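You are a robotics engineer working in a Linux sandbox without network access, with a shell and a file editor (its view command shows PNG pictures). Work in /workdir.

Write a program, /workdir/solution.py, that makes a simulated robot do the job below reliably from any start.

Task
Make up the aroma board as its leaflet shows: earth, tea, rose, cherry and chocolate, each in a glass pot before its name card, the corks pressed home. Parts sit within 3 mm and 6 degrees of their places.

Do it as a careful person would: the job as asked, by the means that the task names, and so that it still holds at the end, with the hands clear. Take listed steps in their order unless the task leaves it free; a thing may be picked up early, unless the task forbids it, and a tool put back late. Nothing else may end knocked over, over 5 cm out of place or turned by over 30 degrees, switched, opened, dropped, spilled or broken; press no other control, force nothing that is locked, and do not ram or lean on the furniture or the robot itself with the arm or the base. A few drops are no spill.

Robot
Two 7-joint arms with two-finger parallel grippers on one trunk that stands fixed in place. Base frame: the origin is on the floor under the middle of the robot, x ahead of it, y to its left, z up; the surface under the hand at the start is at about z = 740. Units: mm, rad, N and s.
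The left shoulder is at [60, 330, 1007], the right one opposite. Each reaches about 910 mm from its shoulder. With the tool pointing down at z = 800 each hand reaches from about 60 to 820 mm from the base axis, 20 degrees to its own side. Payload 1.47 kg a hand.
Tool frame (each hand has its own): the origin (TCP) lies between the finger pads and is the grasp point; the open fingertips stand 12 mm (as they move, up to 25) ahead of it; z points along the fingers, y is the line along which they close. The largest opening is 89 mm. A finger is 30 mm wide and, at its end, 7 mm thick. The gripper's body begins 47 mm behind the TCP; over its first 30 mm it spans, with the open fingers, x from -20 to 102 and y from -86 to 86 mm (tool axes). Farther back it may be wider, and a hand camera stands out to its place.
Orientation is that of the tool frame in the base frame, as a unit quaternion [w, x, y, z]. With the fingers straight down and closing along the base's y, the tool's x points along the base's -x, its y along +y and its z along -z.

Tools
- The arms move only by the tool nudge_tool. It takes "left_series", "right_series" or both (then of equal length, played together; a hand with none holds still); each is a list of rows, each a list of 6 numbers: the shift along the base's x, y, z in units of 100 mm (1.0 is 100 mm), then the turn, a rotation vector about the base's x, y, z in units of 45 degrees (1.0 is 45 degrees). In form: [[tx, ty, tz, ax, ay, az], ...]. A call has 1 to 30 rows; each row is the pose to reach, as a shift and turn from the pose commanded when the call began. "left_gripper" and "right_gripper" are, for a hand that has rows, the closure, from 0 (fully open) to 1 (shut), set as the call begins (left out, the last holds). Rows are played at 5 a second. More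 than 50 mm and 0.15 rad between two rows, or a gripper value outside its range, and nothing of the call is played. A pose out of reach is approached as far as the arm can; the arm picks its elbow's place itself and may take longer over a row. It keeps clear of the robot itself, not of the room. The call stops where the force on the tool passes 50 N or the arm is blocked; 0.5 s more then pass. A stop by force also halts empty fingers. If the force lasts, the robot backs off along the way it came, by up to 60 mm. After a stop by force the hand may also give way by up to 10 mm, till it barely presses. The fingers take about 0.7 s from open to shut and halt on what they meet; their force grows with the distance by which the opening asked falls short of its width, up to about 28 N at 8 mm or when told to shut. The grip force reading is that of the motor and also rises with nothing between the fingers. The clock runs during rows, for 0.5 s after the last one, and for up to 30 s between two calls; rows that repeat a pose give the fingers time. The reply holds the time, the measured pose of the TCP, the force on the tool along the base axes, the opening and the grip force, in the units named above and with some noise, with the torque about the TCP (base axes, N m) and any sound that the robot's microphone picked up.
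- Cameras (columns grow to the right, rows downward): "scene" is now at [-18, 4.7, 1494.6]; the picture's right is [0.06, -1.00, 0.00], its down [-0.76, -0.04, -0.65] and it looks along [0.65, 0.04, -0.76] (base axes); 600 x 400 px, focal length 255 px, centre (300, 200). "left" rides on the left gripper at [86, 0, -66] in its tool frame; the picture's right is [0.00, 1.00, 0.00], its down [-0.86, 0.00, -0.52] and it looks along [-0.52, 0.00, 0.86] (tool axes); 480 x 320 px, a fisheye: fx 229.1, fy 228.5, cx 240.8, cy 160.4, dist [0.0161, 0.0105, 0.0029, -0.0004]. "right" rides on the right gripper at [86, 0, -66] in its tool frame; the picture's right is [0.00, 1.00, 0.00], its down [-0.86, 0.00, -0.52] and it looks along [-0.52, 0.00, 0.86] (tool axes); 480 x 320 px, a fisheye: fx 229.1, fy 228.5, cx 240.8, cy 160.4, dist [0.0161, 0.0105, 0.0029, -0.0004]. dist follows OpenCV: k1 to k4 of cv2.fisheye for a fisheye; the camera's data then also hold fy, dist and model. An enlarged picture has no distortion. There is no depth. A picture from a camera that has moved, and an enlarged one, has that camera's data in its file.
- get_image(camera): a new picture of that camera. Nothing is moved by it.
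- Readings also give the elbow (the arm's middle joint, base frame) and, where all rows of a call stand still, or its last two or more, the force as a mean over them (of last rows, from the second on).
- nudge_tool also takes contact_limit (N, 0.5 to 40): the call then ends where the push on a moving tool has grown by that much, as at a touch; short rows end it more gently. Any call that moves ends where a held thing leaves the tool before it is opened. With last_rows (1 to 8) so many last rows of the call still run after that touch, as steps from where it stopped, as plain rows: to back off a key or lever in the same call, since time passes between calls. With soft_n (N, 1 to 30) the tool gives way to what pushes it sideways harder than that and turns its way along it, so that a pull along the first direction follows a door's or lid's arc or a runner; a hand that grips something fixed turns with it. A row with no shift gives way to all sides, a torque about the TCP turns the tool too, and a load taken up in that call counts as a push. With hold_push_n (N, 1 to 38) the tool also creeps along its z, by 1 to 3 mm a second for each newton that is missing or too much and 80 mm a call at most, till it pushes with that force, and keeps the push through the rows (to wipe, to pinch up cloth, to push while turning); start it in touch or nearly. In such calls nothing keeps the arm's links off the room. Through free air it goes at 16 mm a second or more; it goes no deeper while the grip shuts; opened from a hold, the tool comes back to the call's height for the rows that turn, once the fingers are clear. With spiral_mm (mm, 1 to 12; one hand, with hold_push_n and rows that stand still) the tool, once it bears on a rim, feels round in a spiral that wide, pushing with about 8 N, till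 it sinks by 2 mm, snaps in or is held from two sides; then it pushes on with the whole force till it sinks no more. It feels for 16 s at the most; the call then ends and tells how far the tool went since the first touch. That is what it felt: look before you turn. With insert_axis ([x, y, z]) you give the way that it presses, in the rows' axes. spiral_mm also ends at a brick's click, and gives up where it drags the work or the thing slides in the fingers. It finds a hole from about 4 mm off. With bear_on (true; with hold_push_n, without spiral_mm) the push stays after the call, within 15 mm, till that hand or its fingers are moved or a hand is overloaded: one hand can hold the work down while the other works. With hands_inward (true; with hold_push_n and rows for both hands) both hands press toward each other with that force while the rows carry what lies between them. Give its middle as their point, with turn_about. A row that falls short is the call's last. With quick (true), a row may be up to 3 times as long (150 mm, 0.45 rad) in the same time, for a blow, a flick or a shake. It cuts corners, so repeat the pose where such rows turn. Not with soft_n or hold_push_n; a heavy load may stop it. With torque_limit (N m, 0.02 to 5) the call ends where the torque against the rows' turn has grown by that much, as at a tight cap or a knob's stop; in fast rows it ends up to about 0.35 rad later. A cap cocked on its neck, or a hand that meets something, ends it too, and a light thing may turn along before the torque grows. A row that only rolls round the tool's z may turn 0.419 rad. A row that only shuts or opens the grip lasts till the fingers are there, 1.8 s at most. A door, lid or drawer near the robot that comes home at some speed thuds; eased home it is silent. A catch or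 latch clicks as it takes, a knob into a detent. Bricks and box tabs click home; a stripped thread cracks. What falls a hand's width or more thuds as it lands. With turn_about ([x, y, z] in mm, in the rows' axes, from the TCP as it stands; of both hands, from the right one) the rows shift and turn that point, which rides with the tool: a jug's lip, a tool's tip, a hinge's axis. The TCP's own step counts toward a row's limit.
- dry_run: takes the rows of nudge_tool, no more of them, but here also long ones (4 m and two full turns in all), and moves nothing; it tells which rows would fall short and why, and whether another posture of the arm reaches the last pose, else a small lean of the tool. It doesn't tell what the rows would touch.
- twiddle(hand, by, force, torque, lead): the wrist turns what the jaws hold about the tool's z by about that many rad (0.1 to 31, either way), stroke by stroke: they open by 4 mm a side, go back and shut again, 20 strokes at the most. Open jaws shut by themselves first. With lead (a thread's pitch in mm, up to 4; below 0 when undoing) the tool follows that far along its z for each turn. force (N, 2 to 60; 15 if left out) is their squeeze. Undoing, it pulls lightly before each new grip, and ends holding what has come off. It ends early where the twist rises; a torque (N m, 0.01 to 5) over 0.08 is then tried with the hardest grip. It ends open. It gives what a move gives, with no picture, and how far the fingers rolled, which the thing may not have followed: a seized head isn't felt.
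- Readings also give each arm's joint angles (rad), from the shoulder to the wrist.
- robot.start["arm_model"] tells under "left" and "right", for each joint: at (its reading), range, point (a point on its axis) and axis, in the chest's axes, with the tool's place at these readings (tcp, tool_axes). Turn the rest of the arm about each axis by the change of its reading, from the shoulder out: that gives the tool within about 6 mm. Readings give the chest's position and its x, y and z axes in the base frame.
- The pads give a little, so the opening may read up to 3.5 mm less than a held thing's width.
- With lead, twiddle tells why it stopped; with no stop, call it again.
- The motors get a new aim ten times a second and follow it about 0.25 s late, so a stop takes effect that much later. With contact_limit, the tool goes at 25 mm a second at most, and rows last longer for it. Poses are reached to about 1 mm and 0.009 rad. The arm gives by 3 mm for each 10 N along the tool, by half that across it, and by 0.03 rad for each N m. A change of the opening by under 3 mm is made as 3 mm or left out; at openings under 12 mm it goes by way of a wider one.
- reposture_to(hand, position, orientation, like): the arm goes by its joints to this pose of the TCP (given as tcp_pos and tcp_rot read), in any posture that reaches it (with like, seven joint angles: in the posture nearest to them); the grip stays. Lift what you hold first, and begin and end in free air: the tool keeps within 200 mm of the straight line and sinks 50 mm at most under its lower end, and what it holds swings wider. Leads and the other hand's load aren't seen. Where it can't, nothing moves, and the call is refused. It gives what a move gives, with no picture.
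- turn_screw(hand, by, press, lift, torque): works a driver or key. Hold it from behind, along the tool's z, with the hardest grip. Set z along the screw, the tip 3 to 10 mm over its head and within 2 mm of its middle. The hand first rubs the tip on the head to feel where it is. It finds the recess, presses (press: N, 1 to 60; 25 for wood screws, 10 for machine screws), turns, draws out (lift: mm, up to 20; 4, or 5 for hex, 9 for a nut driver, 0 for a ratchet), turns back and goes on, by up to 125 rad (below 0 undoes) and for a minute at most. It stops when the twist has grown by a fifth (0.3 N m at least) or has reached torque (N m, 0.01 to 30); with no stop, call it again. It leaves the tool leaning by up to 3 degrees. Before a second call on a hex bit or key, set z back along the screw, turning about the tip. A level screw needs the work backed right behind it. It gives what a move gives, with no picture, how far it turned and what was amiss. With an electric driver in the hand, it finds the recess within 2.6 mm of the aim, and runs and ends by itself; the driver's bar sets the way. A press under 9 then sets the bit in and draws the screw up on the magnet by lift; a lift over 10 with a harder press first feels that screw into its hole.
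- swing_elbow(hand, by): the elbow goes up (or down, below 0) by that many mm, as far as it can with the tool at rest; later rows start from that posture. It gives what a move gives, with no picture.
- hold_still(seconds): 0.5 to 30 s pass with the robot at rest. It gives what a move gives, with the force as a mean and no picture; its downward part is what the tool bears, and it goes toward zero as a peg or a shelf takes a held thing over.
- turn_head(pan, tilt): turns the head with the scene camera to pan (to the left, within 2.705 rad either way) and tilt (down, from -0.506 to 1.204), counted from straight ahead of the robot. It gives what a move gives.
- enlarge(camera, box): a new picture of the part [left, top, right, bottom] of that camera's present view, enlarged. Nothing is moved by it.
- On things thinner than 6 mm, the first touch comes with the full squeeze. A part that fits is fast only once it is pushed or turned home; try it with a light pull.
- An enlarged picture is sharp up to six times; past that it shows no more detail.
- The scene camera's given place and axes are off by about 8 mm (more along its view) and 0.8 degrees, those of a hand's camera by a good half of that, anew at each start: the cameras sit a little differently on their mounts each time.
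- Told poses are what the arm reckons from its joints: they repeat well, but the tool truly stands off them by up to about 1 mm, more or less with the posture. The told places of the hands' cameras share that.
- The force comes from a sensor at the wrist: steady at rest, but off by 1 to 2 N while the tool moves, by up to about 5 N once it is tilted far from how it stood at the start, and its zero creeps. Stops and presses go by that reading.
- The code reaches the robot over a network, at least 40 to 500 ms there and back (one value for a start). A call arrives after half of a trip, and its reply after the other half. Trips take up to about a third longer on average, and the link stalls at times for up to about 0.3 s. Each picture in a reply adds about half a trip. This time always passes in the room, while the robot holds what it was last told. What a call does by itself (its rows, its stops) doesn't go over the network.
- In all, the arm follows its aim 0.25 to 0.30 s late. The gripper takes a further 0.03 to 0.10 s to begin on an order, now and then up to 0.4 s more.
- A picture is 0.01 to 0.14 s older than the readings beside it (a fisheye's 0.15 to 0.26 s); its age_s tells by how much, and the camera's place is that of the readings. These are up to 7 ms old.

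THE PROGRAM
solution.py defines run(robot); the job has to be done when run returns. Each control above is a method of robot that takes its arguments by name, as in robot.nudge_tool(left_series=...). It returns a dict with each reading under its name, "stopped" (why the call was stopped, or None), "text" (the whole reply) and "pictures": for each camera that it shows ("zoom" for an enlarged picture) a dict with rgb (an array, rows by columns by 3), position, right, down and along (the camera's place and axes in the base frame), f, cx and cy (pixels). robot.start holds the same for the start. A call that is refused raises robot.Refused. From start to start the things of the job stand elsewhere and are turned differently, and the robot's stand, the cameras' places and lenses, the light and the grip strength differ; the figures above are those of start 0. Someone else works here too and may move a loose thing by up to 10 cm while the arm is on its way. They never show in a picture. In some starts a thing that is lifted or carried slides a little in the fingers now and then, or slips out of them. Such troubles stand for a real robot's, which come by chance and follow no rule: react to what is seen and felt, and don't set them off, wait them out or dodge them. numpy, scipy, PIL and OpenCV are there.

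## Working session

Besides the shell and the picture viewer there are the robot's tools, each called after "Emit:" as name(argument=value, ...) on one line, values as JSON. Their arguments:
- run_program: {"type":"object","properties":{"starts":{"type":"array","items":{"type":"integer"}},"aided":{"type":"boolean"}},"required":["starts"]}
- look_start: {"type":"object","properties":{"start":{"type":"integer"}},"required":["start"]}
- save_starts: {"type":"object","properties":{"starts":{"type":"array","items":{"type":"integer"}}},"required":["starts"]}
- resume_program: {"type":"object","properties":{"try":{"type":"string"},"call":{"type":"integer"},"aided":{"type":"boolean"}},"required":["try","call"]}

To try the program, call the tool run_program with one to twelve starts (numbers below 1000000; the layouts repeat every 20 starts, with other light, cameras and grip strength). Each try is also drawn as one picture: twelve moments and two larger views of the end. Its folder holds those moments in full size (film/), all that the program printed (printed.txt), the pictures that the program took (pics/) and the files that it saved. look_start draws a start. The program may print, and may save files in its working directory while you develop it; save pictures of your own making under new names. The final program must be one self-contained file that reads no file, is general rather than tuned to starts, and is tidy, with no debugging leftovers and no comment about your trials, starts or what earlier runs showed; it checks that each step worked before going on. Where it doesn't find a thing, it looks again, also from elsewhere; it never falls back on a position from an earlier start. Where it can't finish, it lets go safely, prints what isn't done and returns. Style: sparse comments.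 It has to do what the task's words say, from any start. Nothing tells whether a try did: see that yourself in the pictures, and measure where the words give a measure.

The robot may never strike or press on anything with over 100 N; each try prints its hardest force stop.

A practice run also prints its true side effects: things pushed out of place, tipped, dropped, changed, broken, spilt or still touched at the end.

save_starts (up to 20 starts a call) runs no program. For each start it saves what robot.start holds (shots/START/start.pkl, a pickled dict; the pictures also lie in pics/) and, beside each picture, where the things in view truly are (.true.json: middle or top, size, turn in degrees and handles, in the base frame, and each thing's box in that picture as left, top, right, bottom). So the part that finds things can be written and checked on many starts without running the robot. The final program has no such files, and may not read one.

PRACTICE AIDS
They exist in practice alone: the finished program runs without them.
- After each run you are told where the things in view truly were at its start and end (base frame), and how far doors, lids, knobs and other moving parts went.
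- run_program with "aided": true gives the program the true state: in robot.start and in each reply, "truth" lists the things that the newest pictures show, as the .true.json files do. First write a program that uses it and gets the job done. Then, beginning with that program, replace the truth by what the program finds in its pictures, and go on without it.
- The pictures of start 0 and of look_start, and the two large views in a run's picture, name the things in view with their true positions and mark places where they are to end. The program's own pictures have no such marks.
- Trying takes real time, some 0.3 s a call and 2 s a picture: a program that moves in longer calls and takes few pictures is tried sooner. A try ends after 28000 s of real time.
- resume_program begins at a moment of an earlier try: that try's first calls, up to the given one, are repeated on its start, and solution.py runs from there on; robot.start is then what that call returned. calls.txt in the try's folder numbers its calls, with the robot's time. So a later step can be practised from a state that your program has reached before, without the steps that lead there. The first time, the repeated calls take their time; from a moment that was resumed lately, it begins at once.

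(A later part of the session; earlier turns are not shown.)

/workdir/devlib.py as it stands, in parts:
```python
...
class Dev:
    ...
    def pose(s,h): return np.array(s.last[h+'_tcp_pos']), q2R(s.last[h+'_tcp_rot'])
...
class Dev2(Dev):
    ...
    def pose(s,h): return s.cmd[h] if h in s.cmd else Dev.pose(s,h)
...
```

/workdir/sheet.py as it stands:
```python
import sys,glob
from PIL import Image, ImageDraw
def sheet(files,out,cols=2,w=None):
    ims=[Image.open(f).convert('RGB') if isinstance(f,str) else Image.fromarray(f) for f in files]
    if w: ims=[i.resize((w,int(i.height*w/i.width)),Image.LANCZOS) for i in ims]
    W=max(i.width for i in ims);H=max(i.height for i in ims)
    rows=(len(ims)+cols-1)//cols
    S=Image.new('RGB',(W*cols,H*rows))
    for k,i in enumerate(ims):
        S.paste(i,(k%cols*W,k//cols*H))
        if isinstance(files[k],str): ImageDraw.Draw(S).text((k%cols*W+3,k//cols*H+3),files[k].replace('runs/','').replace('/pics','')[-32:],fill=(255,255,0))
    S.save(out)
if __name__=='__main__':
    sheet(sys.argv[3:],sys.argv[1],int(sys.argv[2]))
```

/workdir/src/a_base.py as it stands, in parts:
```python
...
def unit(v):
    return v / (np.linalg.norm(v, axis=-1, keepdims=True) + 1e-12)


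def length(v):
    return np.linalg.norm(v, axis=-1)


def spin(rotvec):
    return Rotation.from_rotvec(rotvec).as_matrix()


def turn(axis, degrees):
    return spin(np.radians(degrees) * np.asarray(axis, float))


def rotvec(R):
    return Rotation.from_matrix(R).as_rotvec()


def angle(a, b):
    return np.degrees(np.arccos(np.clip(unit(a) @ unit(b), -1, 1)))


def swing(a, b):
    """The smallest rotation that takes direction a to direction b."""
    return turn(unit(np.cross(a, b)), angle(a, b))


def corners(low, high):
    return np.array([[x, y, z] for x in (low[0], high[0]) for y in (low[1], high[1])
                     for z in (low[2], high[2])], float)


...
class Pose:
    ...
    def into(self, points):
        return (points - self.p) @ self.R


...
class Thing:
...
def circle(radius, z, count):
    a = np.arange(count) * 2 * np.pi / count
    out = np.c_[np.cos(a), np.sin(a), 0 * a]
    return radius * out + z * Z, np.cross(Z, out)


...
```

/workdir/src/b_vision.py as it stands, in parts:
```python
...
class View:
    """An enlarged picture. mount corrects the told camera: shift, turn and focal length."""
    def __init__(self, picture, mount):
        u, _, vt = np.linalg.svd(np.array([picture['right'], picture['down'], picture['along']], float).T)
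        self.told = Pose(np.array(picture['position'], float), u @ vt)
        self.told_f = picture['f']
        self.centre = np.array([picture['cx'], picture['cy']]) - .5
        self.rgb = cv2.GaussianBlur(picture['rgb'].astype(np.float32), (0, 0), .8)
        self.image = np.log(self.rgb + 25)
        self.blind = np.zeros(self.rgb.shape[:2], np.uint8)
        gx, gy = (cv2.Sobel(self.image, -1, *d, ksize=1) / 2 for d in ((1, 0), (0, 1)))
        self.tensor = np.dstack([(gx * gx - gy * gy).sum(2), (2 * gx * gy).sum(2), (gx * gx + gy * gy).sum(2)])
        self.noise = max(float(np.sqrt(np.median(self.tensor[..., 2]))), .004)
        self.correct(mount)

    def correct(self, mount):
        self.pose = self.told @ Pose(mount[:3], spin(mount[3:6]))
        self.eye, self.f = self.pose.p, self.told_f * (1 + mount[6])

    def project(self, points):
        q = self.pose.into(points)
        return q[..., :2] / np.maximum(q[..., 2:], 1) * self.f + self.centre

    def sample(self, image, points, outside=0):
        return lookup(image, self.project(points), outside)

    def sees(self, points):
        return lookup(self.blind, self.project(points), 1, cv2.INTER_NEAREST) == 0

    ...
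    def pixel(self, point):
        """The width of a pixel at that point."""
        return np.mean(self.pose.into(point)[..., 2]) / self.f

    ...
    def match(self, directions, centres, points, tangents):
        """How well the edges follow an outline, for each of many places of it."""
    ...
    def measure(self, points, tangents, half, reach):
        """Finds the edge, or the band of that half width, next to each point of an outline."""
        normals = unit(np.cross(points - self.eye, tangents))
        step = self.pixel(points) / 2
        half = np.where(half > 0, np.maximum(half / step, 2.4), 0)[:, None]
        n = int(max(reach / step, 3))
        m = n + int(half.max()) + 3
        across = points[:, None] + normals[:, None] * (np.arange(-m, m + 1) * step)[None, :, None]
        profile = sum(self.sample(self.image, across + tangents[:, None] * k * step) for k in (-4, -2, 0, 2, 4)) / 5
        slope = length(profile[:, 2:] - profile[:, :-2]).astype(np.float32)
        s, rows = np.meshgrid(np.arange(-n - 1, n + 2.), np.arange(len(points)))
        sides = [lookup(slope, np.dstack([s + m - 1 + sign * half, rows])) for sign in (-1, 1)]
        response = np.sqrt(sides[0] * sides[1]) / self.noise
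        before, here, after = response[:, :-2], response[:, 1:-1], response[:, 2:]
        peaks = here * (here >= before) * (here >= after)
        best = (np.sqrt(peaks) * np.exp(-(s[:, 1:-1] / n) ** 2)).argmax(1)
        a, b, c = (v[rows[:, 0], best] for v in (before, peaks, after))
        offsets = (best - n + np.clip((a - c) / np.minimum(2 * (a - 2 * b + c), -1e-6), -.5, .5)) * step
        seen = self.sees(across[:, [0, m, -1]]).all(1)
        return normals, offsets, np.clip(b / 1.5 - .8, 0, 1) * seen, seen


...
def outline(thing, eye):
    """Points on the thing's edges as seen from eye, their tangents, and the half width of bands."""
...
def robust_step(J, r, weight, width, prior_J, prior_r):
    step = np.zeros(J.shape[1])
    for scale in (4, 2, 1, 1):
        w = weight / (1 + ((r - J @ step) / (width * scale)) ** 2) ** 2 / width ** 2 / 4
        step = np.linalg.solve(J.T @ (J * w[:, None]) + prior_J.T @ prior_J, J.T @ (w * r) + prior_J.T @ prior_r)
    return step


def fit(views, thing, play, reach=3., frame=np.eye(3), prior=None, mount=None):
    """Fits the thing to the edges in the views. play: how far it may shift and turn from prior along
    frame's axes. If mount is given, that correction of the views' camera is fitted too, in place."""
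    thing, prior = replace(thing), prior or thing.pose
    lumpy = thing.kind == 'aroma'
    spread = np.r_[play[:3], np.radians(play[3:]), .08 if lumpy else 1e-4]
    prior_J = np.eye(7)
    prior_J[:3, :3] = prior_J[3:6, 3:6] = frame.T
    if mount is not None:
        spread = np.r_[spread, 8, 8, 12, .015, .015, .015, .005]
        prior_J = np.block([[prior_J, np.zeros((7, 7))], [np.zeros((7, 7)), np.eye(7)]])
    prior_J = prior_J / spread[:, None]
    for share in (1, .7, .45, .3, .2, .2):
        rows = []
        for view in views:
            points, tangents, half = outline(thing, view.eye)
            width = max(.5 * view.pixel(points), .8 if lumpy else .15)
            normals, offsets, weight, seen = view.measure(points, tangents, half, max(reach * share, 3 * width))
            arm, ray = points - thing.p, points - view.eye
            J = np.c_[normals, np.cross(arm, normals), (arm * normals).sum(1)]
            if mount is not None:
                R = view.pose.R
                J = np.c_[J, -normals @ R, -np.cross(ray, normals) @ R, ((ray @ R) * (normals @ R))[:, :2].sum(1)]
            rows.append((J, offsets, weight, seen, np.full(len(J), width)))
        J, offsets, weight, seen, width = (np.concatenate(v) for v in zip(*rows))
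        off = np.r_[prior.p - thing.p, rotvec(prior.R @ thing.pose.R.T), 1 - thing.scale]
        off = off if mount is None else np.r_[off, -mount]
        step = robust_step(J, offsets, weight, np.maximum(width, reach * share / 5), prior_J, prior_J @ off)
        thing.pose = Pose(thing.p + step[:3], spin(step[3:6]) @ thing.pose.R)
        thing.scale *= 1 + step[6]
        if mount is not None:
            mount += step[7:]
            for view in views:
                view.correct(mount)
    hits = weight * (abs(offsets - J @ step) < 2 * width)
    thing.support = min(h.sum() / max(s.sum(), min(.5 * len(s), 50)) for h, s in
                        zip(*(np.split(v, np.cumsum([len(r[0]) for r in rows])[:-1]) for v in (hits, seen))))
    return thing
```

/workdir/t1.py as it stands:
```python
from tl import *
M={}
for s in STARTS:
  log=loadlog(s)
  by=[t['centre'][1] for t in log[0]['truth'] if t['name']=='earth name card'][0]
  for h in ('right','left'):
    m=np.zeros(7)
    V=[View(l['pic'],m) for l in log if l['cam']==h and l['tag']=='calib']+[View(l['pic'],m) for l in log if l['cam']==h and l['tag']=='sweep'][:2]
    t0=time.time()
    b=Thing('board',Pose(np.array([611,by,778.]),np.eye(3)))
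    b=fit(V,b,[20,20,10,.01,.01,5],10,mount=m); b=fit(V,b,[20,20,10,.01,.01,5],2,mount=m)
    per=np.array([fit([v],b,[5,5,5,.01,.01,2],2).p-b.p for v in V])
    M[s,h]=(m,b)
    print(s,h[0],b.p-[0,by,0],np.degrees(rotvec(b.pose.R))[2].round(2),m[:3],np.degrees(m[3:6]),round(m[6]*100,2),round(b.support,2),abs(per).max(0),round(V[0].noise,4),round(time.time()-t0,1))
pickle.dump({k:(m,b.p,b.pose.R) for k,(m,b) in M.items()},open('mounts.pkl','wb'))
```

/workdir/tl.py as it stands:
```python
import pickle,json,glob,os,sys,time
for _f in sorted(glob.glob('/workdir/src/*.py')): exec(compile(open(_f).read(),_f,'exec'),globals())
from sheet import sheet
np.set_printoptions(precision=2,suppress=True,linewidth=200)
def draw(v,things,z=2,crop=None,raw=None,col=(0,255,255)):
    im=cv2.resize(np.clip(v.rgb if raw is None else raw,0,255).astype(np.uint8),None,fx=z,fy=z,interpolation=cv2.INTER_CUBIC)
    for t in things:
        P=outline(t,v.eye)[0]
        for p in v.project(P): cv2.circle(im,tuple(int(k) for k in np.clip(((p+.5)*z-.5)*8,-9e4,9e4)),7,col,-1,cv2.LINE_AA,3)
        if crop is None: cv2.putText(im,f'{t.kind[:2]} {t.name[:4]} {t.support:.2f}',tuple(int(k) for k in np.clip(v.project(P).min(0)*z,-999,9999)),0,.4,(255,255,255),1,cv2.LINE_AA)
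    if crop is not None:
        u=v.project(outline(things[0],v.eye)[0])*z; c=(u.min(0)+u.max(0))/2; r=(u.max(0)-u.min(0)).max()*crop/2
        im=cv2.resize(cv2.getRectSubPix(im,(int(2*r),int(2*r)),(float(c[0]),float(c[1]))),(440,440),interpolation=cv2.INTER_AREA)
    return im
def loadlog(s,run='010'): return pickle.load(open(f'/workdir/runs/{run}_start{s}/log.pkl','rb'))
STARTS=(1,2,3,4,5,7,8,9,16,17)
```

```bash
cd /workdir && cat > t2.py <<'E'
from tl import *
M=pickle.load(open('mounts.pkl','rb'))
ims=[]
for s,h in((4,'right'),(2,'left')):
    m,p,R=M[s,h]; log=loadlog(s); b=Thing('board',Pose(p,R))
    L=[l for l in log if l['cam']==h and l['tag']=='calib']+[l for l in log if l['cam']==h and l['tag']=='sweep'][:2]
    for l in L:
        v=View(l['pic'],m); f=fit([v],b,[5,5,5,.01,.01,2],2); f0=fit([v],b,[.01,.01,.01,.01,.01,.01],2); f6=fit([v],b,[5,5,5,2,2,2],2)
        print(s,h,l['state'][h+'_joint angles'],l['pic']['age_s'],f.p-p,np.degrees(rotvec(f.pose.R@R.T))[2].round(2),round(f0.support,2),round(f.support,2),'|',f6.p-p,np.degrees(rotvec(f6.pose.R@R.T)),round(f6.support,2))
        if s==4: ims.append(draw(v,[f]))
sheet([ims[i] for i in (0,4)],'v/a.png',2,w=700)
E
python t2.py
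```

```text
4 right [0.358, 0.304, 0.19, 2.025, -0.782, 0.463, 1.173] 0.183 [-0.08 -0.22 -0.21] -0.01 0.95 0.97 | [-0.08 -0.26 -0.1 ] [ 0.07  0.07 -0.  ] 0.96
4 right [0.62, 0.571, 0.101, 1.534, -0.674, 1.096, 1.822] 0.19 [ 0.02  0.36 -0.31] 0.04 0.84 0.93 | [ 0.    0.36 -0.29] [ 0.04 -0.07  0.04] 0.95
4 right [0.216, 0.738, 0.379, 1.227, -0.29, 1.196, 0.602] 0.197 [ 0.13 -0.11  0.27] 0.07 0.78 0.78 | [ 0.2  -0.06 -0.38] [-0.01 -0.92  0.1 ] 0.85
4 right [-0.569, 0.639, 1.009, 1.894, -0.127, 0.579, -0.955] 0.186 [-0.01  0.12 -0.25] -0.01 0.96 0.97 | [-0.04  0.1  -0.17] [ 0.13 -0.11 -0.01] 0.96
4 right [-0.26, 0.71, 0.885, 2.534, 0.318, -1.077, -0.614] 0.173 [-0.24 -0.02  0.79] -0.0 0.84 0.82 | [-0.24 -0.13  0.26] [ 0.1  -0.5   0.07] 0.86
4 right [0.094, 0.768, 1.012, 1.213, 2.285, -1.342, -2.091] 0.181 [ 0.05 -0.06 -0.32] -0.05 0.98 0.98 | [-0.06 -0.02 -0.69] [ 0.12 -1.   -0.03] 1.0
4 right [-0.586, 0.634, 1.124, 1.466, 2.423, -1.18, -2.546] 0.174 [-1.35  1.33 -0.25] 0.01 0.12 0.64 | [-1.04  1.28 -0.48] [-0.1  -0.26 -0.11] 0.64
2 left [0.269, 0.311, 0.284, 2.019, -0.822, 0.482, 1.197] 0.225 [ 0.14  0.16 -0.19] 0.06 0.91 0.91 | [ 0.13  0.18 -0.16] [-0.04 -0.06  0.06] 0.9
2 left [0.553, 0.581, 0.188, 1.522, -0.719, 1.127, 1.841] 0.233 [-1.45 -1.12 -0.9 ] -0.1 0.21 0.91 | [-1.43 -1.2  -1.33] [ 0.39 -0.03 -0.09] 0.92
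2 left [0.175, 0.759, 0.454, 1.208, -0.344, 1.222, 0.628] 0.234 [ 0.1  -0.77  0.19] -0.04 0.68 0.81 | [ 0.49 -0.94  0.22] [-0.07 -1.09 -0.03] 0.84
2 left [-0.635, 0.712, 1.096, 1.888, -0.279, 0.595, -0.853] 0.244 [-0.01 -0.04 -0.14] -0.06 0.96 0.96 | [ 0.1   0.1  -0.18] [-0.43  0.41 -0.08] 0.95
2 left [-0.141, 0.627, 0.745, 2.543, 0.283, -1.045, -0.48] 0.253 [-0.5   1.96  0.71] 0.11 0.68 0.74 | [-0.38  1.48 -0.73] [ 0.09 -1.19  0.18] 0.94
2 left [0.0, 0.6, 0.852, 1.363, 2.489, -1.211, -2.234] 0.231 [-0.35  0.13  0.83] -0.04 0.98 0.99 | [-0.46  0.12  0.65] [-0.08 -0.94 -0.05] 1.0
2 left [-0.644, 0.583, 1.007, 1.454, 2.543, -1.14, -2.724] 0.231 [-0.21 -2.1  -0.61] -0.24 0.38 0.74 | [ 0.04 -1.86 -1.19] [ 0.33 -0.21 -0.14] 0.74
```

View /workdir/v/a.png

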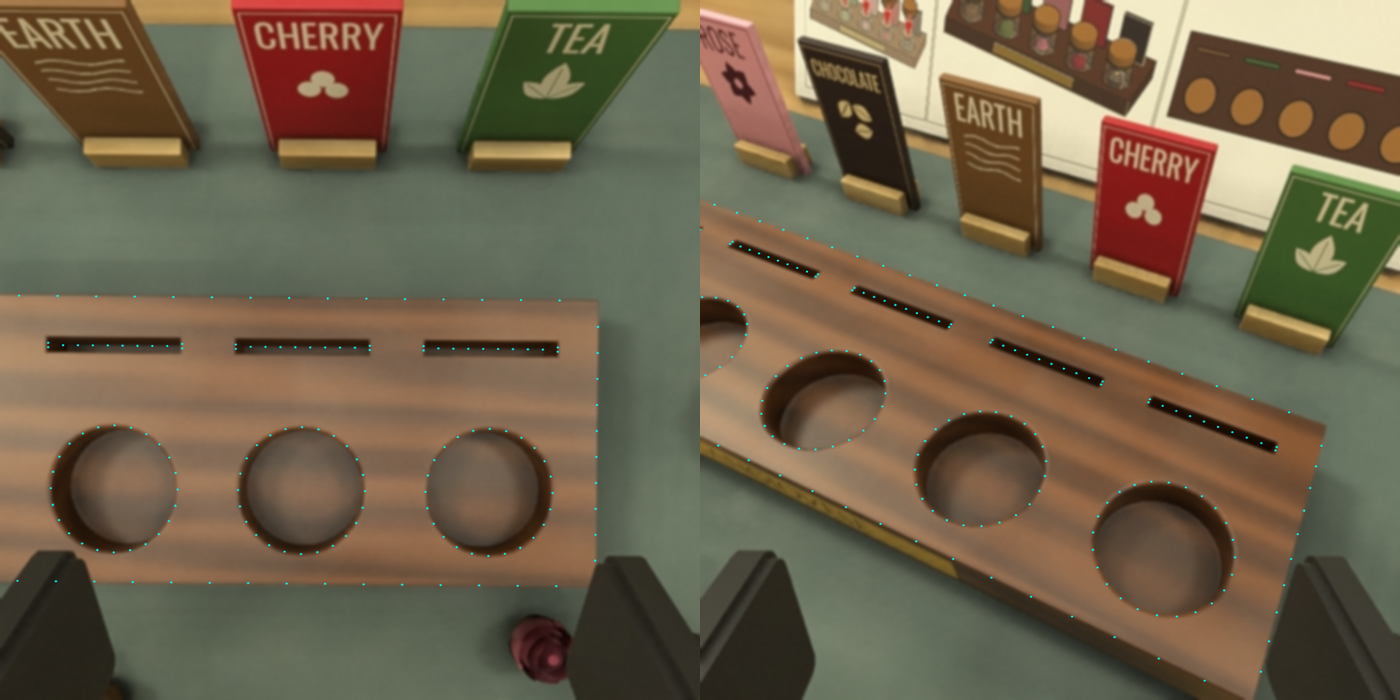

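```bash
cd /workdir && python - <<'E'
s=open('src/b_vision.py').read()
s=s.replace("""        self.image = np.log(self.rgb + 25)
""","")
s=s.replace("cv2.Sobel(self.image, -1, *d, ksize=1) / 2","cv2.Sobel(np.log(self.rgb + 25), -1, *d, ksize=1) / 2")
s=s.replace("""        profile = sum(self.sample(self.image, across + tangents[:, None] * k * step) for k in (-4, -2, 0, 2, 4)) / 5
        slope = length(profile[:, 2:] - profile[:, :-2]).astype(np.float32)
""","""        profile = sum(self.sample(self.rgb, across + tangents[:, None] * k * step) for k in (-4, -2, 0, 2, 4)) / 5
        slope = length((profile[:, 2:] - profile[:, :-2]) / (profile.mean(1, keepdims=True) + 25))
""")
s=s[:s.index('def fit(')]+'''def fit(views, thing, play, reach=3., frame=np.eye(3), prior=None, mount=None):
    """Fits the thing to the edges in the views. play: how far it may shift and turn from prior along
    frame's axes. The arm's true place varies, so all views but the last may be a little off.
    If mount is given, that correction of the views' camera is fitted too, in place."""
    thing, prior = replace(thing), prior or thing.pose
    lumpy = thing.kind == 'aroma'
    slips = np.zeros((len(views), 3))
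    spread = np.r_[play[:3], np.radians(play[3:]), .08 if lumpy else 1e-4,
                   [1e-6] * 7 if mount is None else [8, 8, 12, .015, .015, .015, .003],
                   np.ones(slips.size - 3), [1e-4] * 3]
    prior_J = np.eye(len(spread))
    prior_J[:3, :3] = prior_J[3:6, 3:6] = frame.T
    prior_J /= spread[:, None]
    for share in (1, .7, .45, .3, .2, .2):
        rows = []
        for i, view in enumerate(views):
            points, tangents, half = outline(thing, view.eye - slips[i])
            width = max(.5 * view.pixel(points), .8 if lumpy else .15)
            arm, ray, R = points - thing.p, points - view.eye, view.pose.R
            normals, offsets, weight, seen = view.measure(points + slips[i], tangents, half, max(reach * share, 3 * width))
            J = np.c_[normals, np.cross(arm, normals), (arm * normals).sum(1),
                      -normals @ R, -np.cross(ray, normals) @ R, ((ray @ R) * (normals @ R))[:, :2].sum(1),
                      np.kron(np.eye(len(views))[i], normals)]
            rows.append((J, offsets, weight, seen, np.full(len(J), width), np.full(len(J), i)))
        J, offsets, weight, seen, width, which = (np.concatenate(v) for v in zip(*rows))
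        off = np.r_[prior.p - thing.p, rotvec(prior.R @ thing.pose.R.T), 1 - thing.scale,
                    np.zeros(7) if mount is None else -mount, -slips.ravel()]
        step = robust_step(J, offsets, weight, np.maximum(width, reach * share / 5), prior_J, prior_J @ off)
        thing.pose = Pose(thing.p + step[:3], spin(step[3:6]) @ thing.pose.R)
        thing.scale *= 1 + step[6]
        slips += step[14:].reshape(-1, 3)
        if mount is not None:
            mount += step[7:14]
            for view in views:
                view.correct(mount)
    hits = np.bincount(which, weight * (abs(offsets - J @ step) < 2 * width))
    thing.support = (hits / np.maximum(np.bincount(which, seen), np.minimum(np.bincount(which) / 2, 50))).min()
    return thing
'''
open('src/b_vision.py','w').write(s)
E
python t1.py; cat > t3.py <<'E'
from tl import *
# residuals of the model's parts
M=pickle.load(open('mounts.pkl','rb'))
acc={}
for (s,h),(m,p,R) in M.items():
    b=Thing('board',Pose(p,R))
    for l in loadlog(s):
        if l['cam']!=h or l['tag']!='calib': continue
        v=View(l['pic'],m); f=fit([v],b,[5,5,5,.01,.01,2],2)
        P,T,H=outline(f,v.eye); n,o,w,seen=v.measure(P,T,H,1.2); Q=f.pose.into(P); nb=n@R
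        for q,nn,oo,ww,hh in zip(Q,nb,o,w,H):
            if ww<.9: continue
            k=round(q[1]/72); d=q-k*72*Y
            if hh>0: key,dirn='slotx',X
            elif abs(q[0]-SLOT_X)<2: key,dirn='slotend',Y*np.sign(d[1])
            elif abs(length(d)-RECESS_RADIUS)<.1: key,dirn='rec%d'%(int((np.degrees(np.arctan2(d[1],d[0]))+45)//90)%4),unit(d)
            elif abs(q[0]-BOARD_FRONT)<.01: key,dirn='front',X
            elif abs(q[0]-BOARD_BACK)<.01: key,dirn='back',X
            else: key,dirn='end',Y*np.sign(q[1])
            acc.setdefault(key,[]).append(oo/(nn@dirn))
for k,a in sorted(acc.items()): print(k,np.percentile(a,[25,50,75]),len(a))
E
python t3.py
```

```text
1 r [610.34  -0.02 777.36] -0.02 [-4.2  -1.55  6.83] [-0.21  0.    0.54] -0.01 0.68 [0.37 0.65 0.89] 0.0125 0.5
1 l [608.81   0.69 777.13] 0.01 [4.65 1.64 0.01] [-0.02 -0.19  0.21] -0.04 0.7 [0.55 0.6  0.82] 0.0146 0.5
2 r [610.8    1.26 777.24] -0.25 [2.51 2.73 3.62] [-0.42  0.35 -0.61] -0.02 0.6 [1.05 1.21 1.53] 0.0183 0.5
2 l [610.48  -0.26 776.38] 0.24 [ 1.96 -0.28 -6.54] [-0.49 -0.03 -0.54] 0.04 0.62 [0.95 1.47 1.1 ] 0.0142 0.5
3 r [610.67   0.33 777.54] -0.05 [-2.6  -2.72 -1.49] [-0.56  0.52  0.07] -0.03 0.68 [0.7  1.06 1.91] 0.0166 0.5
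3 l [609.65  -0.1  777.16] 0.02 [ 1.91 -0.86  3.54] [-0.55 -0.12  0.14] -0.06 0.68 [0.46 1.15 0.83] 0.013 0.5
4 r [609.73   1.49 777.52] -0.23 [2.37 0.77 6.34] [-0.32 -0.19 -0.27] 0.01 0.64 [0.27 0.96 0.93] 0.012 0.5
4 l [610.53   1.32 776.83] 0.31 [-2.77  2.51  5.46] [-0.12  0.42 -0.09] -0.06 0.64 [0.76 1.43 1.29] 0.0131 0.5
5 r [609.22   0.77 776.99] -0.04 [-0.4  -3.55  4.98] [-0.31  0.31 -0.03] -0.06 0.6 [0.62 0.73 0.99] 0.0132 0.5
5 l [610.19  -0.29 776.5 ] 0.14 [3.28 0.58 8.93] [-0.03 -0.35 -0.14] -0.02 0.6 [0.44 0.76 1.  ] 0.0167 0.5
7 r [611.4  -0.3 777.8] 0.03 [-7.18 -1.32  4.13] [-0.66 -0.12 -0.17] 0.01 0.74 [0.27 0.64 1.09] 0.0128 0.5
7 l [608.89  -1.41 777.04] -0.1 [-1.45 -5.13 -3.91] [0.   0.31 0.32] -0.06 0.68 [0.44 0.64 1.32] 0.0172 0.5
8 r [609.8   -0.13 776.43] -0.03 [-3.67 -1.31  0.5 ] [-0.3   0.64 -0.16] 0.03 0.68 [0.45 0.95 1.5 ] 0.0141 0.5
8 l [608.57  -0.93 777.45] 0.0 [0.61 3.94 3.6 ] [-0.59  0.39 -0.48] -0.02 0.62 [0.42 0.64 0.86] 0.0206 0.5
9 r [609.77   0.24 777.21] -0.13 [-3.07 -0.9  -9.37] [-0.39  0.03  0.17] 0.01 0.8 [0.61 0.74 0.8 ] 0.0171 0.5
9 l [609.27  -0.68 777.77] 0.14 [-0.16  1.84  0.2 ] [-0.03  0.28  0.07] -0.05 0.66 [0.93 0.68 1.64] 0.0107 0.5
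16 r [609.52   0.58 777.49] -0.03 [-3.91 -1.2  -1.77] [-0.3  -0.25  0.03] -0.02 0.74 [0.72 0.72 1.01] 0.013 0.4
16 l [611.25   1.47 777.57] 0.05 [-0.99  0.15 -1.17] [-0.37  0.06 -0.16] 0.03 0.68 [0.69 1.4  1.39] 0.0118 0.4
17 r [609.59   1.63 777.16] -0.16 [-0.33  2.78  1.77] [-0.77  0.32 -0.21] -0.02 0.68 [0.63 0.77 0.98] 0.022 0.5
17 l [610.39   0.36 776.83] -0.0 [ 0.3   0.63 -6.56] [ 0.29  0.09 -0.58] -0.08 0.74 [0.64 0.58 1.22] 0.0181 0.5
back [-0.18 -0.03  0.08] 1781
end [-0.08 -0.01  0.09] 358
front [-0.53  0.04  0.21] 1545
rec0 [-0.13  0.14  0.34] 2165
rec1 [-0.32 -0.04  0.17] 2113
rec2 [-0.06  0.11  0.26] 2044
rec3 [-0.33 -0.08  0.15] 2098
slotend [-0.23 -0.07  0.12] 1406
slotx [-0.05 -0.    0.04] 3002
```

```bash
cd /workdir && cat > src/c_find.py <<'E'


# ---------------------------------------------------------------- finding things

def grid(low, high, step):
    x, y = np.meshgrid(np.arange(low[0], high[0], step), np.arange(low[1], high[1], step), indexing='ij')
    return np.dstack([x, y, 0 * x])


def matlike(rgb):
    r, g, b = np.moveaxis(rgb, -1, 0)
    return (r < g) & (r > .55 * g) & (b > .72 * g) & (b < 1.25 * g) & (g > 45) & (g < 190)


def find_mat(view):
    """The mat's pose and half size, or None."""
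    step, low = 3, np.array([250, -1000])
    points = grid(low, [1100, 1000], step) + (TABLE_Z + MAT_THICKNESS) * Z
    mask = cv2.medianBlur(matlike(view.sample(view.rgb, points)).astype(np.uint8), 5)
    blobs = cv2.findContours(mask, cv2.RETR_EXTERNAL, cv2.CHAIN_APPROX_SIMPLE)[0]
    if not blobs:
        return None
    (y, x), size, tilt = cv2.minAreaRect(max(blobs, key=cv2.contourArea))
    if not 250 < min(size) * step < 420 or not 650 < max(size) * step < 900:
        return None
    yaw = (45 - tilt) % 90 - 45
    return Pose(np.r_[low + step * np.array([x, y]), points[0, 0, 2]], turn(Z, yaw)), np.sort(size) * step / 2


@dataclass
class Site:
    mat: Pose
    mat_half: np.ndarray
    board: Thing = None

    def beyond_mat(self, points):
        return (abs(self.mat.into(points)[..., :2]) - self.mat_half).max(-1)

    def beyond_board(self, points):
        x, y, _ = np.moveaxis(self.board.pose.into(points), -1, 0)
        return np.maximum(np.maximum(BOARD_FRONT - x, x - BOARD_BACK), abs(y) - BOARD_END)

    def ground(self, points):
        return (self.board.p[2] - BOARD_THICKNESS * (self.beyond_board(points) > 0)
                - MAT_THICKNESS * (self.beyond_mat(points) > 0))

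    def white(self, view):
        """The mat's colour in a view, to take the camera's cast and exposure out of other colours."""
        points = self.mat.out(grid(-self.mat_half, self.mat_half, 8).reshape(-1, 3))
        rgb = view.sample(view.rgb, points[view.sees(points) & (self.beyond_board(points) > 15)])
        return np.median(rgb[matlike(rgb)], 0) if matlike(rgb).sum() > 10 else None


def find_board(view, site):
    centres = site.mat.out(grid(-site.mat_half, site.mat_half, 5).reshape(-1, 3)) + BOARD_THICKNESS * Z
    centres = centres[view.sees(centres)]
    if not len(centres):
        return None
    directions, best = view.directions(2.5 / view.pixel(site.mat.p)), (0, None)
    for yaw in np.arange(-24, 25, 2):
        R = site.mat.R @ turn(Z, yaw)
        points, tangents, _ = outline(Thing('board', Pose(np.zeros(3), R)), 1000 * Z)
        scores = view.match(directions, centres, points[::3], tangents[::3])
        if scores.max() > best[0]:
            best = scores.max(), Pose(centres[scores.argmax()], R)
    board = best[1] and fit([view], Thing('board', best[1]), [20, 20, 8, .01, .01, 5], 6)
    return board if board and board.support > .3 else None


def postures(kind, site):
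    """The ways in which such a thing may rest."""
    def leaning(tilt, count):
        return [turn(Z, yaw) @ turn(Y, tilt) for yaw in np.arange(count) * 360 / count]
    if kind == 'pot':
        return [np.eye(3)] + leaning(20, 8) + leaning(90, 24)[:12]
    if kind == 'cork':
        return [np.eye(3)] + leaning(20, 8) + leaning(38, 8)
    if kind == 'card':
        return [site.board.pose.R @ turn(Z, yaw) for yaw in range(-30, 31, 10)]
    return [np.eye(3)]


def resting_height(kind, R):
    upright = abs(R[2, 2])
    if kind == 'card':
        return abs(R[2]) @ HALF[kind]
    return HALF[kind][2] * upright + HALF[kind][0] * np.sqrt(max(1 - upright ** 2, 0)) * (.6 if kind == 'cork' else 1)


def candidates(view, site, kind, places, step, count):
    """Fits of the outlines that match best on a grid of places."""
    inside = view.sees(places + site.mat.p[2] * Z) & ((site.beyond_board(places) > 5) | (kind == 'aroma'))
    if not inside.any():
        return []
    middle = places[inside].mean(0) + site.mat.p[2] * Z
    directions, turns = view.directions(.4 * step / view.pixel(middle)), postures(kind, site)
    ground = places[inside] + site.ground(places[inside])[:, None] * Z
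    scores = np.zeros((len(turns), *inside.shape))
    for score, R in zip(scores, turns):
        eye = 1000 * R[:, 2] if kind in ('pot', 'cork') else view.eye - middle
        points, tangents, _ = outline(Thing(kind, Pose(np.zeros(3), R)), eye)
        centres = ground + resting_height(kind, R) * Z
        score[inside] = view.match(directions, centres, points[::2], tangents[::2])
        if kind in ('pot', 'cork'):
            score[inside] *= abs(unit(view.eye - centres) @ R[:, 2]) > .3
    scores[1:] -= .04 * (kind != 'card')
    best, found = scores.max(0), []
    peaks = np.argwhere((best == maximum_filter(best, 2 * int(9 / step) + 1)) & (best > .3))
    for i, j in sorted(peaks, key=lambda ij: -best[tuple(ij)])[:count]:
        R = turns[scores[:, i, j].argmax()]
        start = Pose(places[i, j] + (site.ground(places[i, j]) + resting_height(kind, R)) * Z, R)
        lean = .01 if kind == 'aroma' else 3 if kind == 'card' or R[2, 2] > .99 else 10
        thing = fit([view], Thing(kind, start), [8, 8, 2, lean, lean, 10], step + 1)
        thing.match = best[i, j]
        found.append(thing)
    return found


def colour_of(view, thing, inner=0., outer=.7):
    """The colours seen on a ring about the middle of the thing's face, in parts of its half size."""
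    spots = np.vstack([circle(r, 0, 16)[0] for r in np.linspace(inner, outer, 5)[1:]])
    if thing.kind == 'aroma':
        points = thing.p + thing.half[0] * spots @ swing(Z, view.eye - thing.p).T
    elif thing.kind == 'card':
        points = thing.pose.out((spots[:, [2, 0, 1]] + np.sign(thing.pose.into(view.eye)[0]) * X) * thing.half)
    else:
        points = thing.pose.out((spots + Z) * thing.half)
    return view.sample(view.rgb, points)
E
cat > t4.py <<'E'
from tl import *
M=pickle.load(open('mounts.pkl','rb'))
KIND={'small glass pot':'pot','wide cork stopper':'cork'}
def kind(n): return KIND.get(n,'card' if 'card' in n else 'aroma')
OUT=[]
for s in STARTS:
    log=loadlog(s); truth={(t['name'],tuple(np.round(t['centre'][:2],-1))):t for l in log for t in l['truth'] or []}.values()
    m=np.zeros(7); full=View(log[0]['pic'],m); t0=time.time()
    site=Site(*find_mat(full)); V=[View(l['pic'],m) for l in log if l['tag']=='scene']
    b=find_board(V[0],site); b=fit(V,b,[20,20,10,.01,.01,5],3)
    mm,p,R=M[s,'left']; site.board=Thing('board',Pose(p,R))
    for v in V: pass
    m[:3]=V[0].pose.R.T@(p-b.p); [v.correct(m) for v in V]
    b2=fit(V,site.board,[.01]*6,6,mount=m); full.correct(m); site.mat,site.mat_half=find_mat(full)
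    print(s,'mat',site.mat.p-p*[0,1,0],site.mat_half,np.degrees(rotvec(site.mat.R))[2].round(1),'board',b.p-p,round(b.support,2),round(b2.support,2),m[:3],np.degrees(m[3:6]),round(time.time()-t0,1))
    places=grid([370,p[1]-560],[860,p[1]+560],4)
    views=[('scene',v) for v in V]+[(l['cam'],View(l['pic'],M[s,l['cam']][0])) for l in log if l['tag']=='sweep']
    for cam,v in views:
        t0=time.time(); C=[]
        for k in('pot','cork','aroma','card'): C+=candidates(v,site,k,places,4,12)
        OUT.append((s,cam,v,site,C,list(truth)))
    print('  ',round(time.time()-t0,1))
pickle.dump(OUT,open('cands.pkl','wb'))
E
time python t4.py
```

```text
1 mat [638.5   -0.19 750.  ] [157.5 379.5] 0.0 board [ 5.09 10.13 -8.4 ] 1.0 1.0 [ 1.64  0.58 -8.64] [0.13 0.49 0.98] 0.8
   0.6
2 mat [641.5   -0.74 750.  ] [157.5 375. ] 0.0 board [-6.05  1.63 -6.54] 1.0 1.0 [ 5.3  -5.99 -0.92] [ 0.11 -0.17 -0.74] 0.7
   0.7
3 mat [640.  -83.4 750. ] [162.  385.5] 0.0 board [-6.63 70.85 27.94] 0.74 0.66 [20.19 -1.38 17.25] [-0.99  3.1  -0.01] 0.8
   0.6
4 mat [640.01  -0.56 750.  ] [156.42 375.61] 0.5 board [ -2.86 -11.06   8.12] 0.98 1.0 [-2.43 -5.32  5.77] [-0.46 -0.48 -1.01] 0.7
   0.6
5 mat [638.5  -81.71 750.  ] [157.5 381. ] 0.0 board [-0.9  70.05 -2.04] 0.69 0.62 [18.98 -2.15  0.11] [ 0.13  3.04 -1.52] 0.7
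   0.6
7 mat [641.75 -81.82 750.  ] [163.76 383.38] -0.5 board [-20.59  78.88  -5.71] 0.77 0.68 [ 23.21 -11.89   3.36] [0.26 3.41 0.11] 0.7
   0.6
8 mat [638.5   -1.07 750.  ] [157.5 378. ] 0.0 board [ 5.39 -2.9  -4.77] 0.91 0.96 [-5.68  1.14 -6.51] [ 0.06  0.16 -1.09] 0.7
   0.6
9 mat [640.   -79.32 750.  ] [156. 381.] 0.0 board [-5.98 75.75  9.61] 0.8 0.71 [22.22 -8.98 19.81] [ 0.13  2.94 -0.19] 0.7
   0.6
16 mat [641.5   -1.47 750.  ] [160.5 381. ] 0.0 board [-11.36   4.1   -2.74] 0.99 0.99 [-4.73 -9.94  4.7 ] [ 0.07  0.36 -0.02] 0.7
   0.6
17 mat [639.38   0.54 750.  ] [161.47 379.95] 0.3 board [-2.08 -9.05  7.46] 1.0 1.0 [-4.45 -1.41  4.94] [-0.28 -0.28 -0.51] 0.7
   0.5
real	1m19.188s
user	1m17.174s
sys	0m7.714s
```

```bash
cd /workdir && python - <<'E'
s=open('t4.py').read()
s=s.replace("b=find_board(V[0],site); b=fit(V,b,[20,20,10,.01,.01,5],3)","b=find_board(V[0],site); b.pose.p[1]-=72*round((b.p[1]-M[s,'left'][1][1])/72); b=fit(V,b,[20,20,10,.01,.01,5],6)")
open('t4.py','w').write(s)
E
python t4.py | grep mat | cut -c1-150; cat > t5.py <<'E'
from tl import *
OUT=pickle.load(open('cands.pkl','rb'))
KIND={'small glass pot':'pot','wide cork stopper':'cork'}
def kind(n): return KIND.get(n,'card' if 'card' in n else 'aroma')
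import collections
st=collections.defaultdict(list)
for s,cam,v,site,C,truth in OUT:
    c0='scene' if cam=='scene' else 'hand'
    for t in truth:
        k=kind(t['name']); c=np.array(t['centre']); 
        if not v.sees(c+corners([-25]*3,[25]*3)).all(): continue
        if c0=='hand' and v.project(c)[1]>360: continue
        near=[x for x in C if x.kind==k and length(x.p-c)<(15 if t['tilt']<60 else 60)]
        if not near: print('MISS',s,cam,t['name'],c,t['tilt']); continue
        x=max(near,key=lambda x:x.support); x.true=t
        st[c0,k].append([x.match,x.support,length((x.p-c)[:2]),abs(angle(x.axis,Z)-t['tilt']) if k!='aroma' else x.scale])
        if x.support<.5 or length((x.p-c)[:2])>8: print('weak',s,cam,t['name'],c,t['tilt'],x.p-c,round(angle(x.axis,Z)),round(x.match,2),round(x.support,2))
for k,a in sorted(st.items()): print(k,len(a),'match',np.percentile(np.array(a)[:,0],[0,10,50]),'sup',np.percentile(np.array(a)[:,1],[0,10,50]),'err',np.percentile(np.array(a)[:,2],[50,90,100]),'tilt',np.percentile(np.array(a)[:,3],[0,50,90,100]))
E
python t5.py
```

```text
1 mat [638.5   -0.19 750.  ] [157.5 379.5] 0.0 board [ 5.09 10.14 -8.39] 1.0 1.0 [ 1.64  0.57 -8.63] [0.13 0.49 0.98] 0.8
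2 mat [641.5   -0.74 750.  ] [157.5 375. ] 0.0 board [-6.07  1.64 -6.53] 1.0 1.0 [ 5.29 -6.19 -0.94] [ 0.1  -0.17 -0.74] 0.7
3 mat [640.   -2.4 750. ] [159.  379.5] 0.0 board [-4.68 -1.   25.28] 1.0 1.0 [ 0.57 -1.05 17.77] [-0.84 -0.1  -0.2 ] 0.7
4 mat [640.01  -0.56 750.  ] [156.42 375.61] 0.5 board [ -2.89 -11.06   8.15] 0.98 1.0 [-2.45 -5.31  5.79] [-0.46 -0.47 -1.01] 0.7
5 mat [640.     0.79 750.  ] [156.  376.5] 0.0 board [-3.94 -1.99 -1.64] 0.89 0.98 [-1.36  2.39  3.44] [ 0.39 -0.03 -1.67] 0.6
7 mat [640.    -0.59 750.  ] [162. 381.] 0.0 board [-21.52   6.67  -4.61] 0.99 0.99 [ -0.27 -11.46  10.17] [0.46 0.48 0.08] 0.8
8 mat [638.5   -1.07 750.  ] [157.5 378. ] 0.0 board [ 5.38 -2.9  -4.76] 0.92 0.96 [-5.68  1.15 -6.51] [ 0.06  0.16 -1.09] 0.6
MISS 1 scene small glass pot [770. 280. 776.] 0
weak 1 left small glass pot [535. 406. 771.] 17 [-4.57  9.53 -6.1 ] 1 0.83 0.81
MISS 2 scene earth clod [484.  -7. 761.] 0
weak 2 left earth clod [484.  -7. 761.] 0 [ -6.36  -5.37 -11.06] 0 0.7 0.84
weak 2 right earth clod [484.  -7. 761.] 0 [ -4.76   6.47 -11.16] 0 0.62 0.93
MISS 3 scene small glass pot [462. 122. 772.] 20
MISS 3 scene small glass pot [584. 335. 776.] 0
MISS 3 scene small glass pot [510. 359. 776.] 0
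MISS 3 scene rose name card [756. 160. 790.] 0
MISS 3 scene small glass pot [658. 311. 776.] 0
weak 3 scene cherry [575. 259. 761.] 0 [ 8.92 -7.6  -0.23] 0 0.51 0.62
MISS 3 scene small glass pot [743. 310. 776.] 0
MISS 3 scene chocolate praline [521. 286. 759.] 0
MISS 3 scene earth clod [ 547. -269.  761.] 0
MISS 3 scene dried rose bud [ 502. -314.  763.] 0
MISS 3 scene wide cork stopper [ 463. -179.  757.] 19
weak 4 scene small glass pot [802. 359. 776.] 0 [-12.13   1.25   5.01] 11 0.55 0.96
MISS 5 scene small glass pot [450. 262. 766.] 0
MISS 5 scene small glass pot [490. 367. 776.] 0
MISS 5 scene small glass pot [613. 270. 776.] 0
MISS 5 scene dried rose bud [483. 135. 763.] 0
MISS 5 scene rose name card [756. 160. 790.] 0
MISS 5 scene small glass pot [671. 384. 776.] 0
MISS 5 scene cherry [515. 192. 761.] 0
MISS 5 scene small glass pot [764. 288. 776.] 0
MISS 5 scene chocolate praline [455. -38. 749.] 0
MISS 5 scene earth clod [501. -94. 761.] 0
MISS 5 scene wide cork stopper [ 470. -232.  759.] 28
MISS 7 scene small glass pot [486. 365. 776.] 0
MISS 7 scene small glass pot [779. 354. 776.] 0
MISS 7 scene pressed tea ball [494. 281. 760.] 0
MISS 7 scene small glass pot [678. 414. 776.] 0
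weak 7 scene dried rose bud [486. 217. 763.] 0 [ 7.19 -7.86 -2.48] 0 0.65 0.88
MISS 7 scene rose name card [756. 260. 790.] 0
MISS 7 scene small glass pot [654. 504. 771.] 18
MISS 7 scene cherry [544.  13. 761.] 0
MISS 7 scene small glass pot [754. 429. 776.] 0
MISS 7 scene chocolate praline [430. 242. 749.] 0
MISS 7 scene wide cork stopper [440. -14. 752.] 0
MISS 7 scene earth clod [435. -78. 751.] 0
MISS 7 scene cherry [544.  13. 761.] 0
MISS 7 scene wide cork stopper [440. -14. 752.] 0
MISS 9 scene small glass pot [496.   0. 776.] 0
MISS 9 scene earth clod [533. -99. 761.] 0
weak 9 scene earth name card [ 756. -200.  790.] 0 [-8.74  5.95 -0.21] 1 0.81 0.94
MISS 9 scene small glass pot [749. 134. 776.] 0
MISS 9 scene pressed tea ball [ 484. -113.  760.] 0
MISS 9 scene small glass pot [667.  38. 776.] 0
MISS 9 scene dried rose bud [ 438. -115.  753.] 0
MISS 9 scene rose name card [756. -40. 790.] 0
MISS 9 scene small glass pot [510. 183. 776.] 0
MISS 9 scene small glass pot [767.  47. 776.] 0
MISS 9 scene wide cork stopper [ 430. -175.  752.] 0
MISS 9 scene cherry [ 480. -453.  761.] 0
MISS 9 scene chocolate praline [ 492. -539.  759.] 0
weak 9 right pressed tea ball [ 484. -113.  760.] 0 [-4.99  6.42 -8.76] 0 0.69 0.97
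MISS 16 right dried rose bud [ 484. -377.  763.] 0
weak 17 scene small glass pot [435.  55. 763.] 90 [-49.83   0.62  -1.26] 88 0.77 0.94
weak 17 scene small glass pot [435.  55. 763.] 90 [-49.8    0.64  -1.28] 87 0.76 0.95
('hand', 'aroma') 41 match [0.62 0.69 0.73] sup [0.69 0.84 0.97] err [2.34 6.19 8.32] tilt [0.93 0.99 1.07 1.12]
('hand', 'card') 3 match [0.52 0.53 0.56] sup [0.85 0.87 0.95] err [1.41 6.48 7.74] tilt [0.18 0.2  0.22 0.22]
('hand', 'cork') 5 match [0.68 0.77 0.94] sup [0.61 0.73 0.95] err [0.99 2.92 3.46] tilt [ 0.45  1.17 23.08 37.26]
('hand', 'pot') 52 match [0.82 0.87 0.96] sup [0.81 0.9  1.  ] err [ 1.86  4.56 10.57] tilt [ 0.27  2.34  3.15 16.56]
('scene', 'aroma') 43 match [0.48 0.55 0.68] sup [0.59 0.88 1.  ] err [ 2.28  4.95 11.72] tilt [0.95 1.03 1.12 1.12]
('scene', 'card') 66 match [0.62 0.69 0.8 ] sup [0.62 0.73 0.8 ] err [ 3.22  5.43 10.57] tilt [0.21 3.29 4.43 5.21]
('scene', 'cork') 7 match [0.62 0.68 0.86] sup [0.92 0.92 0.96] err [1.4  2.95 4.34] tilt [0.35 1.45 1.96 2.01]
('scene', 'pot') 31 match [0.55 0.68 0.76] sup [0.83 0.92 0.98] err [ 1.59  7.4  49.84] tilt [ 0.52  1.96  2.73 68.04]Traceback (most recent call last):
  File "/workdir/t4.py", line 14, in <module>
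    b2=fit(V,site.board,[.01]*6,6,mount=m); full.correct(m); site.mat,site.mat_half=find_mat(full)
                                                             ^^^^^^^^^^^^^^^^^^^^^^
TypeError: cannot unpack non-iterable NoneType object
```

```bash
cd /workdir && cat > t6.py <<'E'
from tl import *
ims=[]
for s in range(20):
    st=pickle.load(open(f'shots/{s}/start.pkl','rb'))
    for c in ('scene','left','right'):
        rgb=cv2.GaussianBlur(st['pictures'][c]['rgb'].astype(np.float32),(0,0),1)
        r,g,b=np.moveaxis(rgb,-1,0); m=(r<1.1*g)&(b>.6*g)&(g>50)&(g<190)
        if c=='scene':
            v=View(st['pictures'][c],np.zeros(7)); by=[t['centre'][1] for t in json.load(open(f'shots/{s}/pics/000_scene.true.json'))['things'] if t['name']=='earth name card'][0]
            P=grid([490,by-360],[790,by+360],5).reshape(-1,3)+750*Z; x=v.sample(v.rgb,P); x=x[(x[:,0]<1.1*x[:,1])&(x[:,1]>50)&(x[:,1]<190)]; md=np.median(x,0)
            print(s,md.round(),(md/md[1]).round(2),find_mat(v) is not None,st['head pan, tilt'])
for s in (9,3):
    v=View(loadlog(s)[0]['pic'],np.zeros(7)); points = grid([250,-1000], [1100, 1000], 3) + 750 * Z
    im=v.sample(v.rgb,points); ims+=[im[::-1,::-1].astype(np.uint8),np.dstack([matlike(im)[::-1,::-1]*255]*3).astype(np.uint8)]
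sheet(ims,'v/a.png',2)
E
python t6.py
```

```text
0 [91. 97. 80.] [0.94 1.   0.83] True [0.056, 0.866]
1 [ 99. 108.  93.] [0.92 1.   0.86] True [0.065, 0.869]
2 [113. 120. 100.] [0.94 1.   0.83] True [0.103, 0.89]
3 [ 94. 103.  88.] [0.91 1.   0.86] True [0.038, 0.883]
4 [106. 109.  87.] [0.97 1.   0.8 ] True [0.051, 0.902]
5 [109. 114.  89.] [0.96 1.   0.79] True [-0.016, 0.88]
6 [ 96. 107.  94.] [0.89 1.   0.87] True [0.072, 0.878]
7 [ 90. 102.  91.] [0.89 1.   0.9 ] True [0.051, 0.878]
8 [113. 119. 101.] [0.94 1.   0.84] True [0.058, 0.88]
9 [108. 110.  92.] [0.98 1.   0.84] True [-0.229, 0.867]
10 [ 98. 106.  90.] [0.92 1.   0.85] True [-0.051, 0.887]
11 [88. 97. 89.] [0.91 1.   0.92] True [0.058, 0.873]
12 [ 95. 101.  83.] [0.93 1.   0.82] True [0.044, 0.864]
13 [110. 115. 101.] [0.95 1.   0.88] True [0.023, 0.871]
14 [ 94. 101.  88.] [0.93 1.   0.87] True [0.04, 0.885]
15 [116. 123. 103.] [0.95 1.   0.84] True [0.03, 0.869]
16 [ 93. 102.  86.] [0.91 1.   0.85] True [-0.236, 0.906]
17 [102. 112. 100.] [0.92 1.   0.89] True [-0.098, 0.883]
18 [104. 105.  85.] [0.99 1.   0.81] True [0.054, 0.881]
19 [105. 112.  94.] [0.94 1.   0.84] True [-0.106, 0.888]
```

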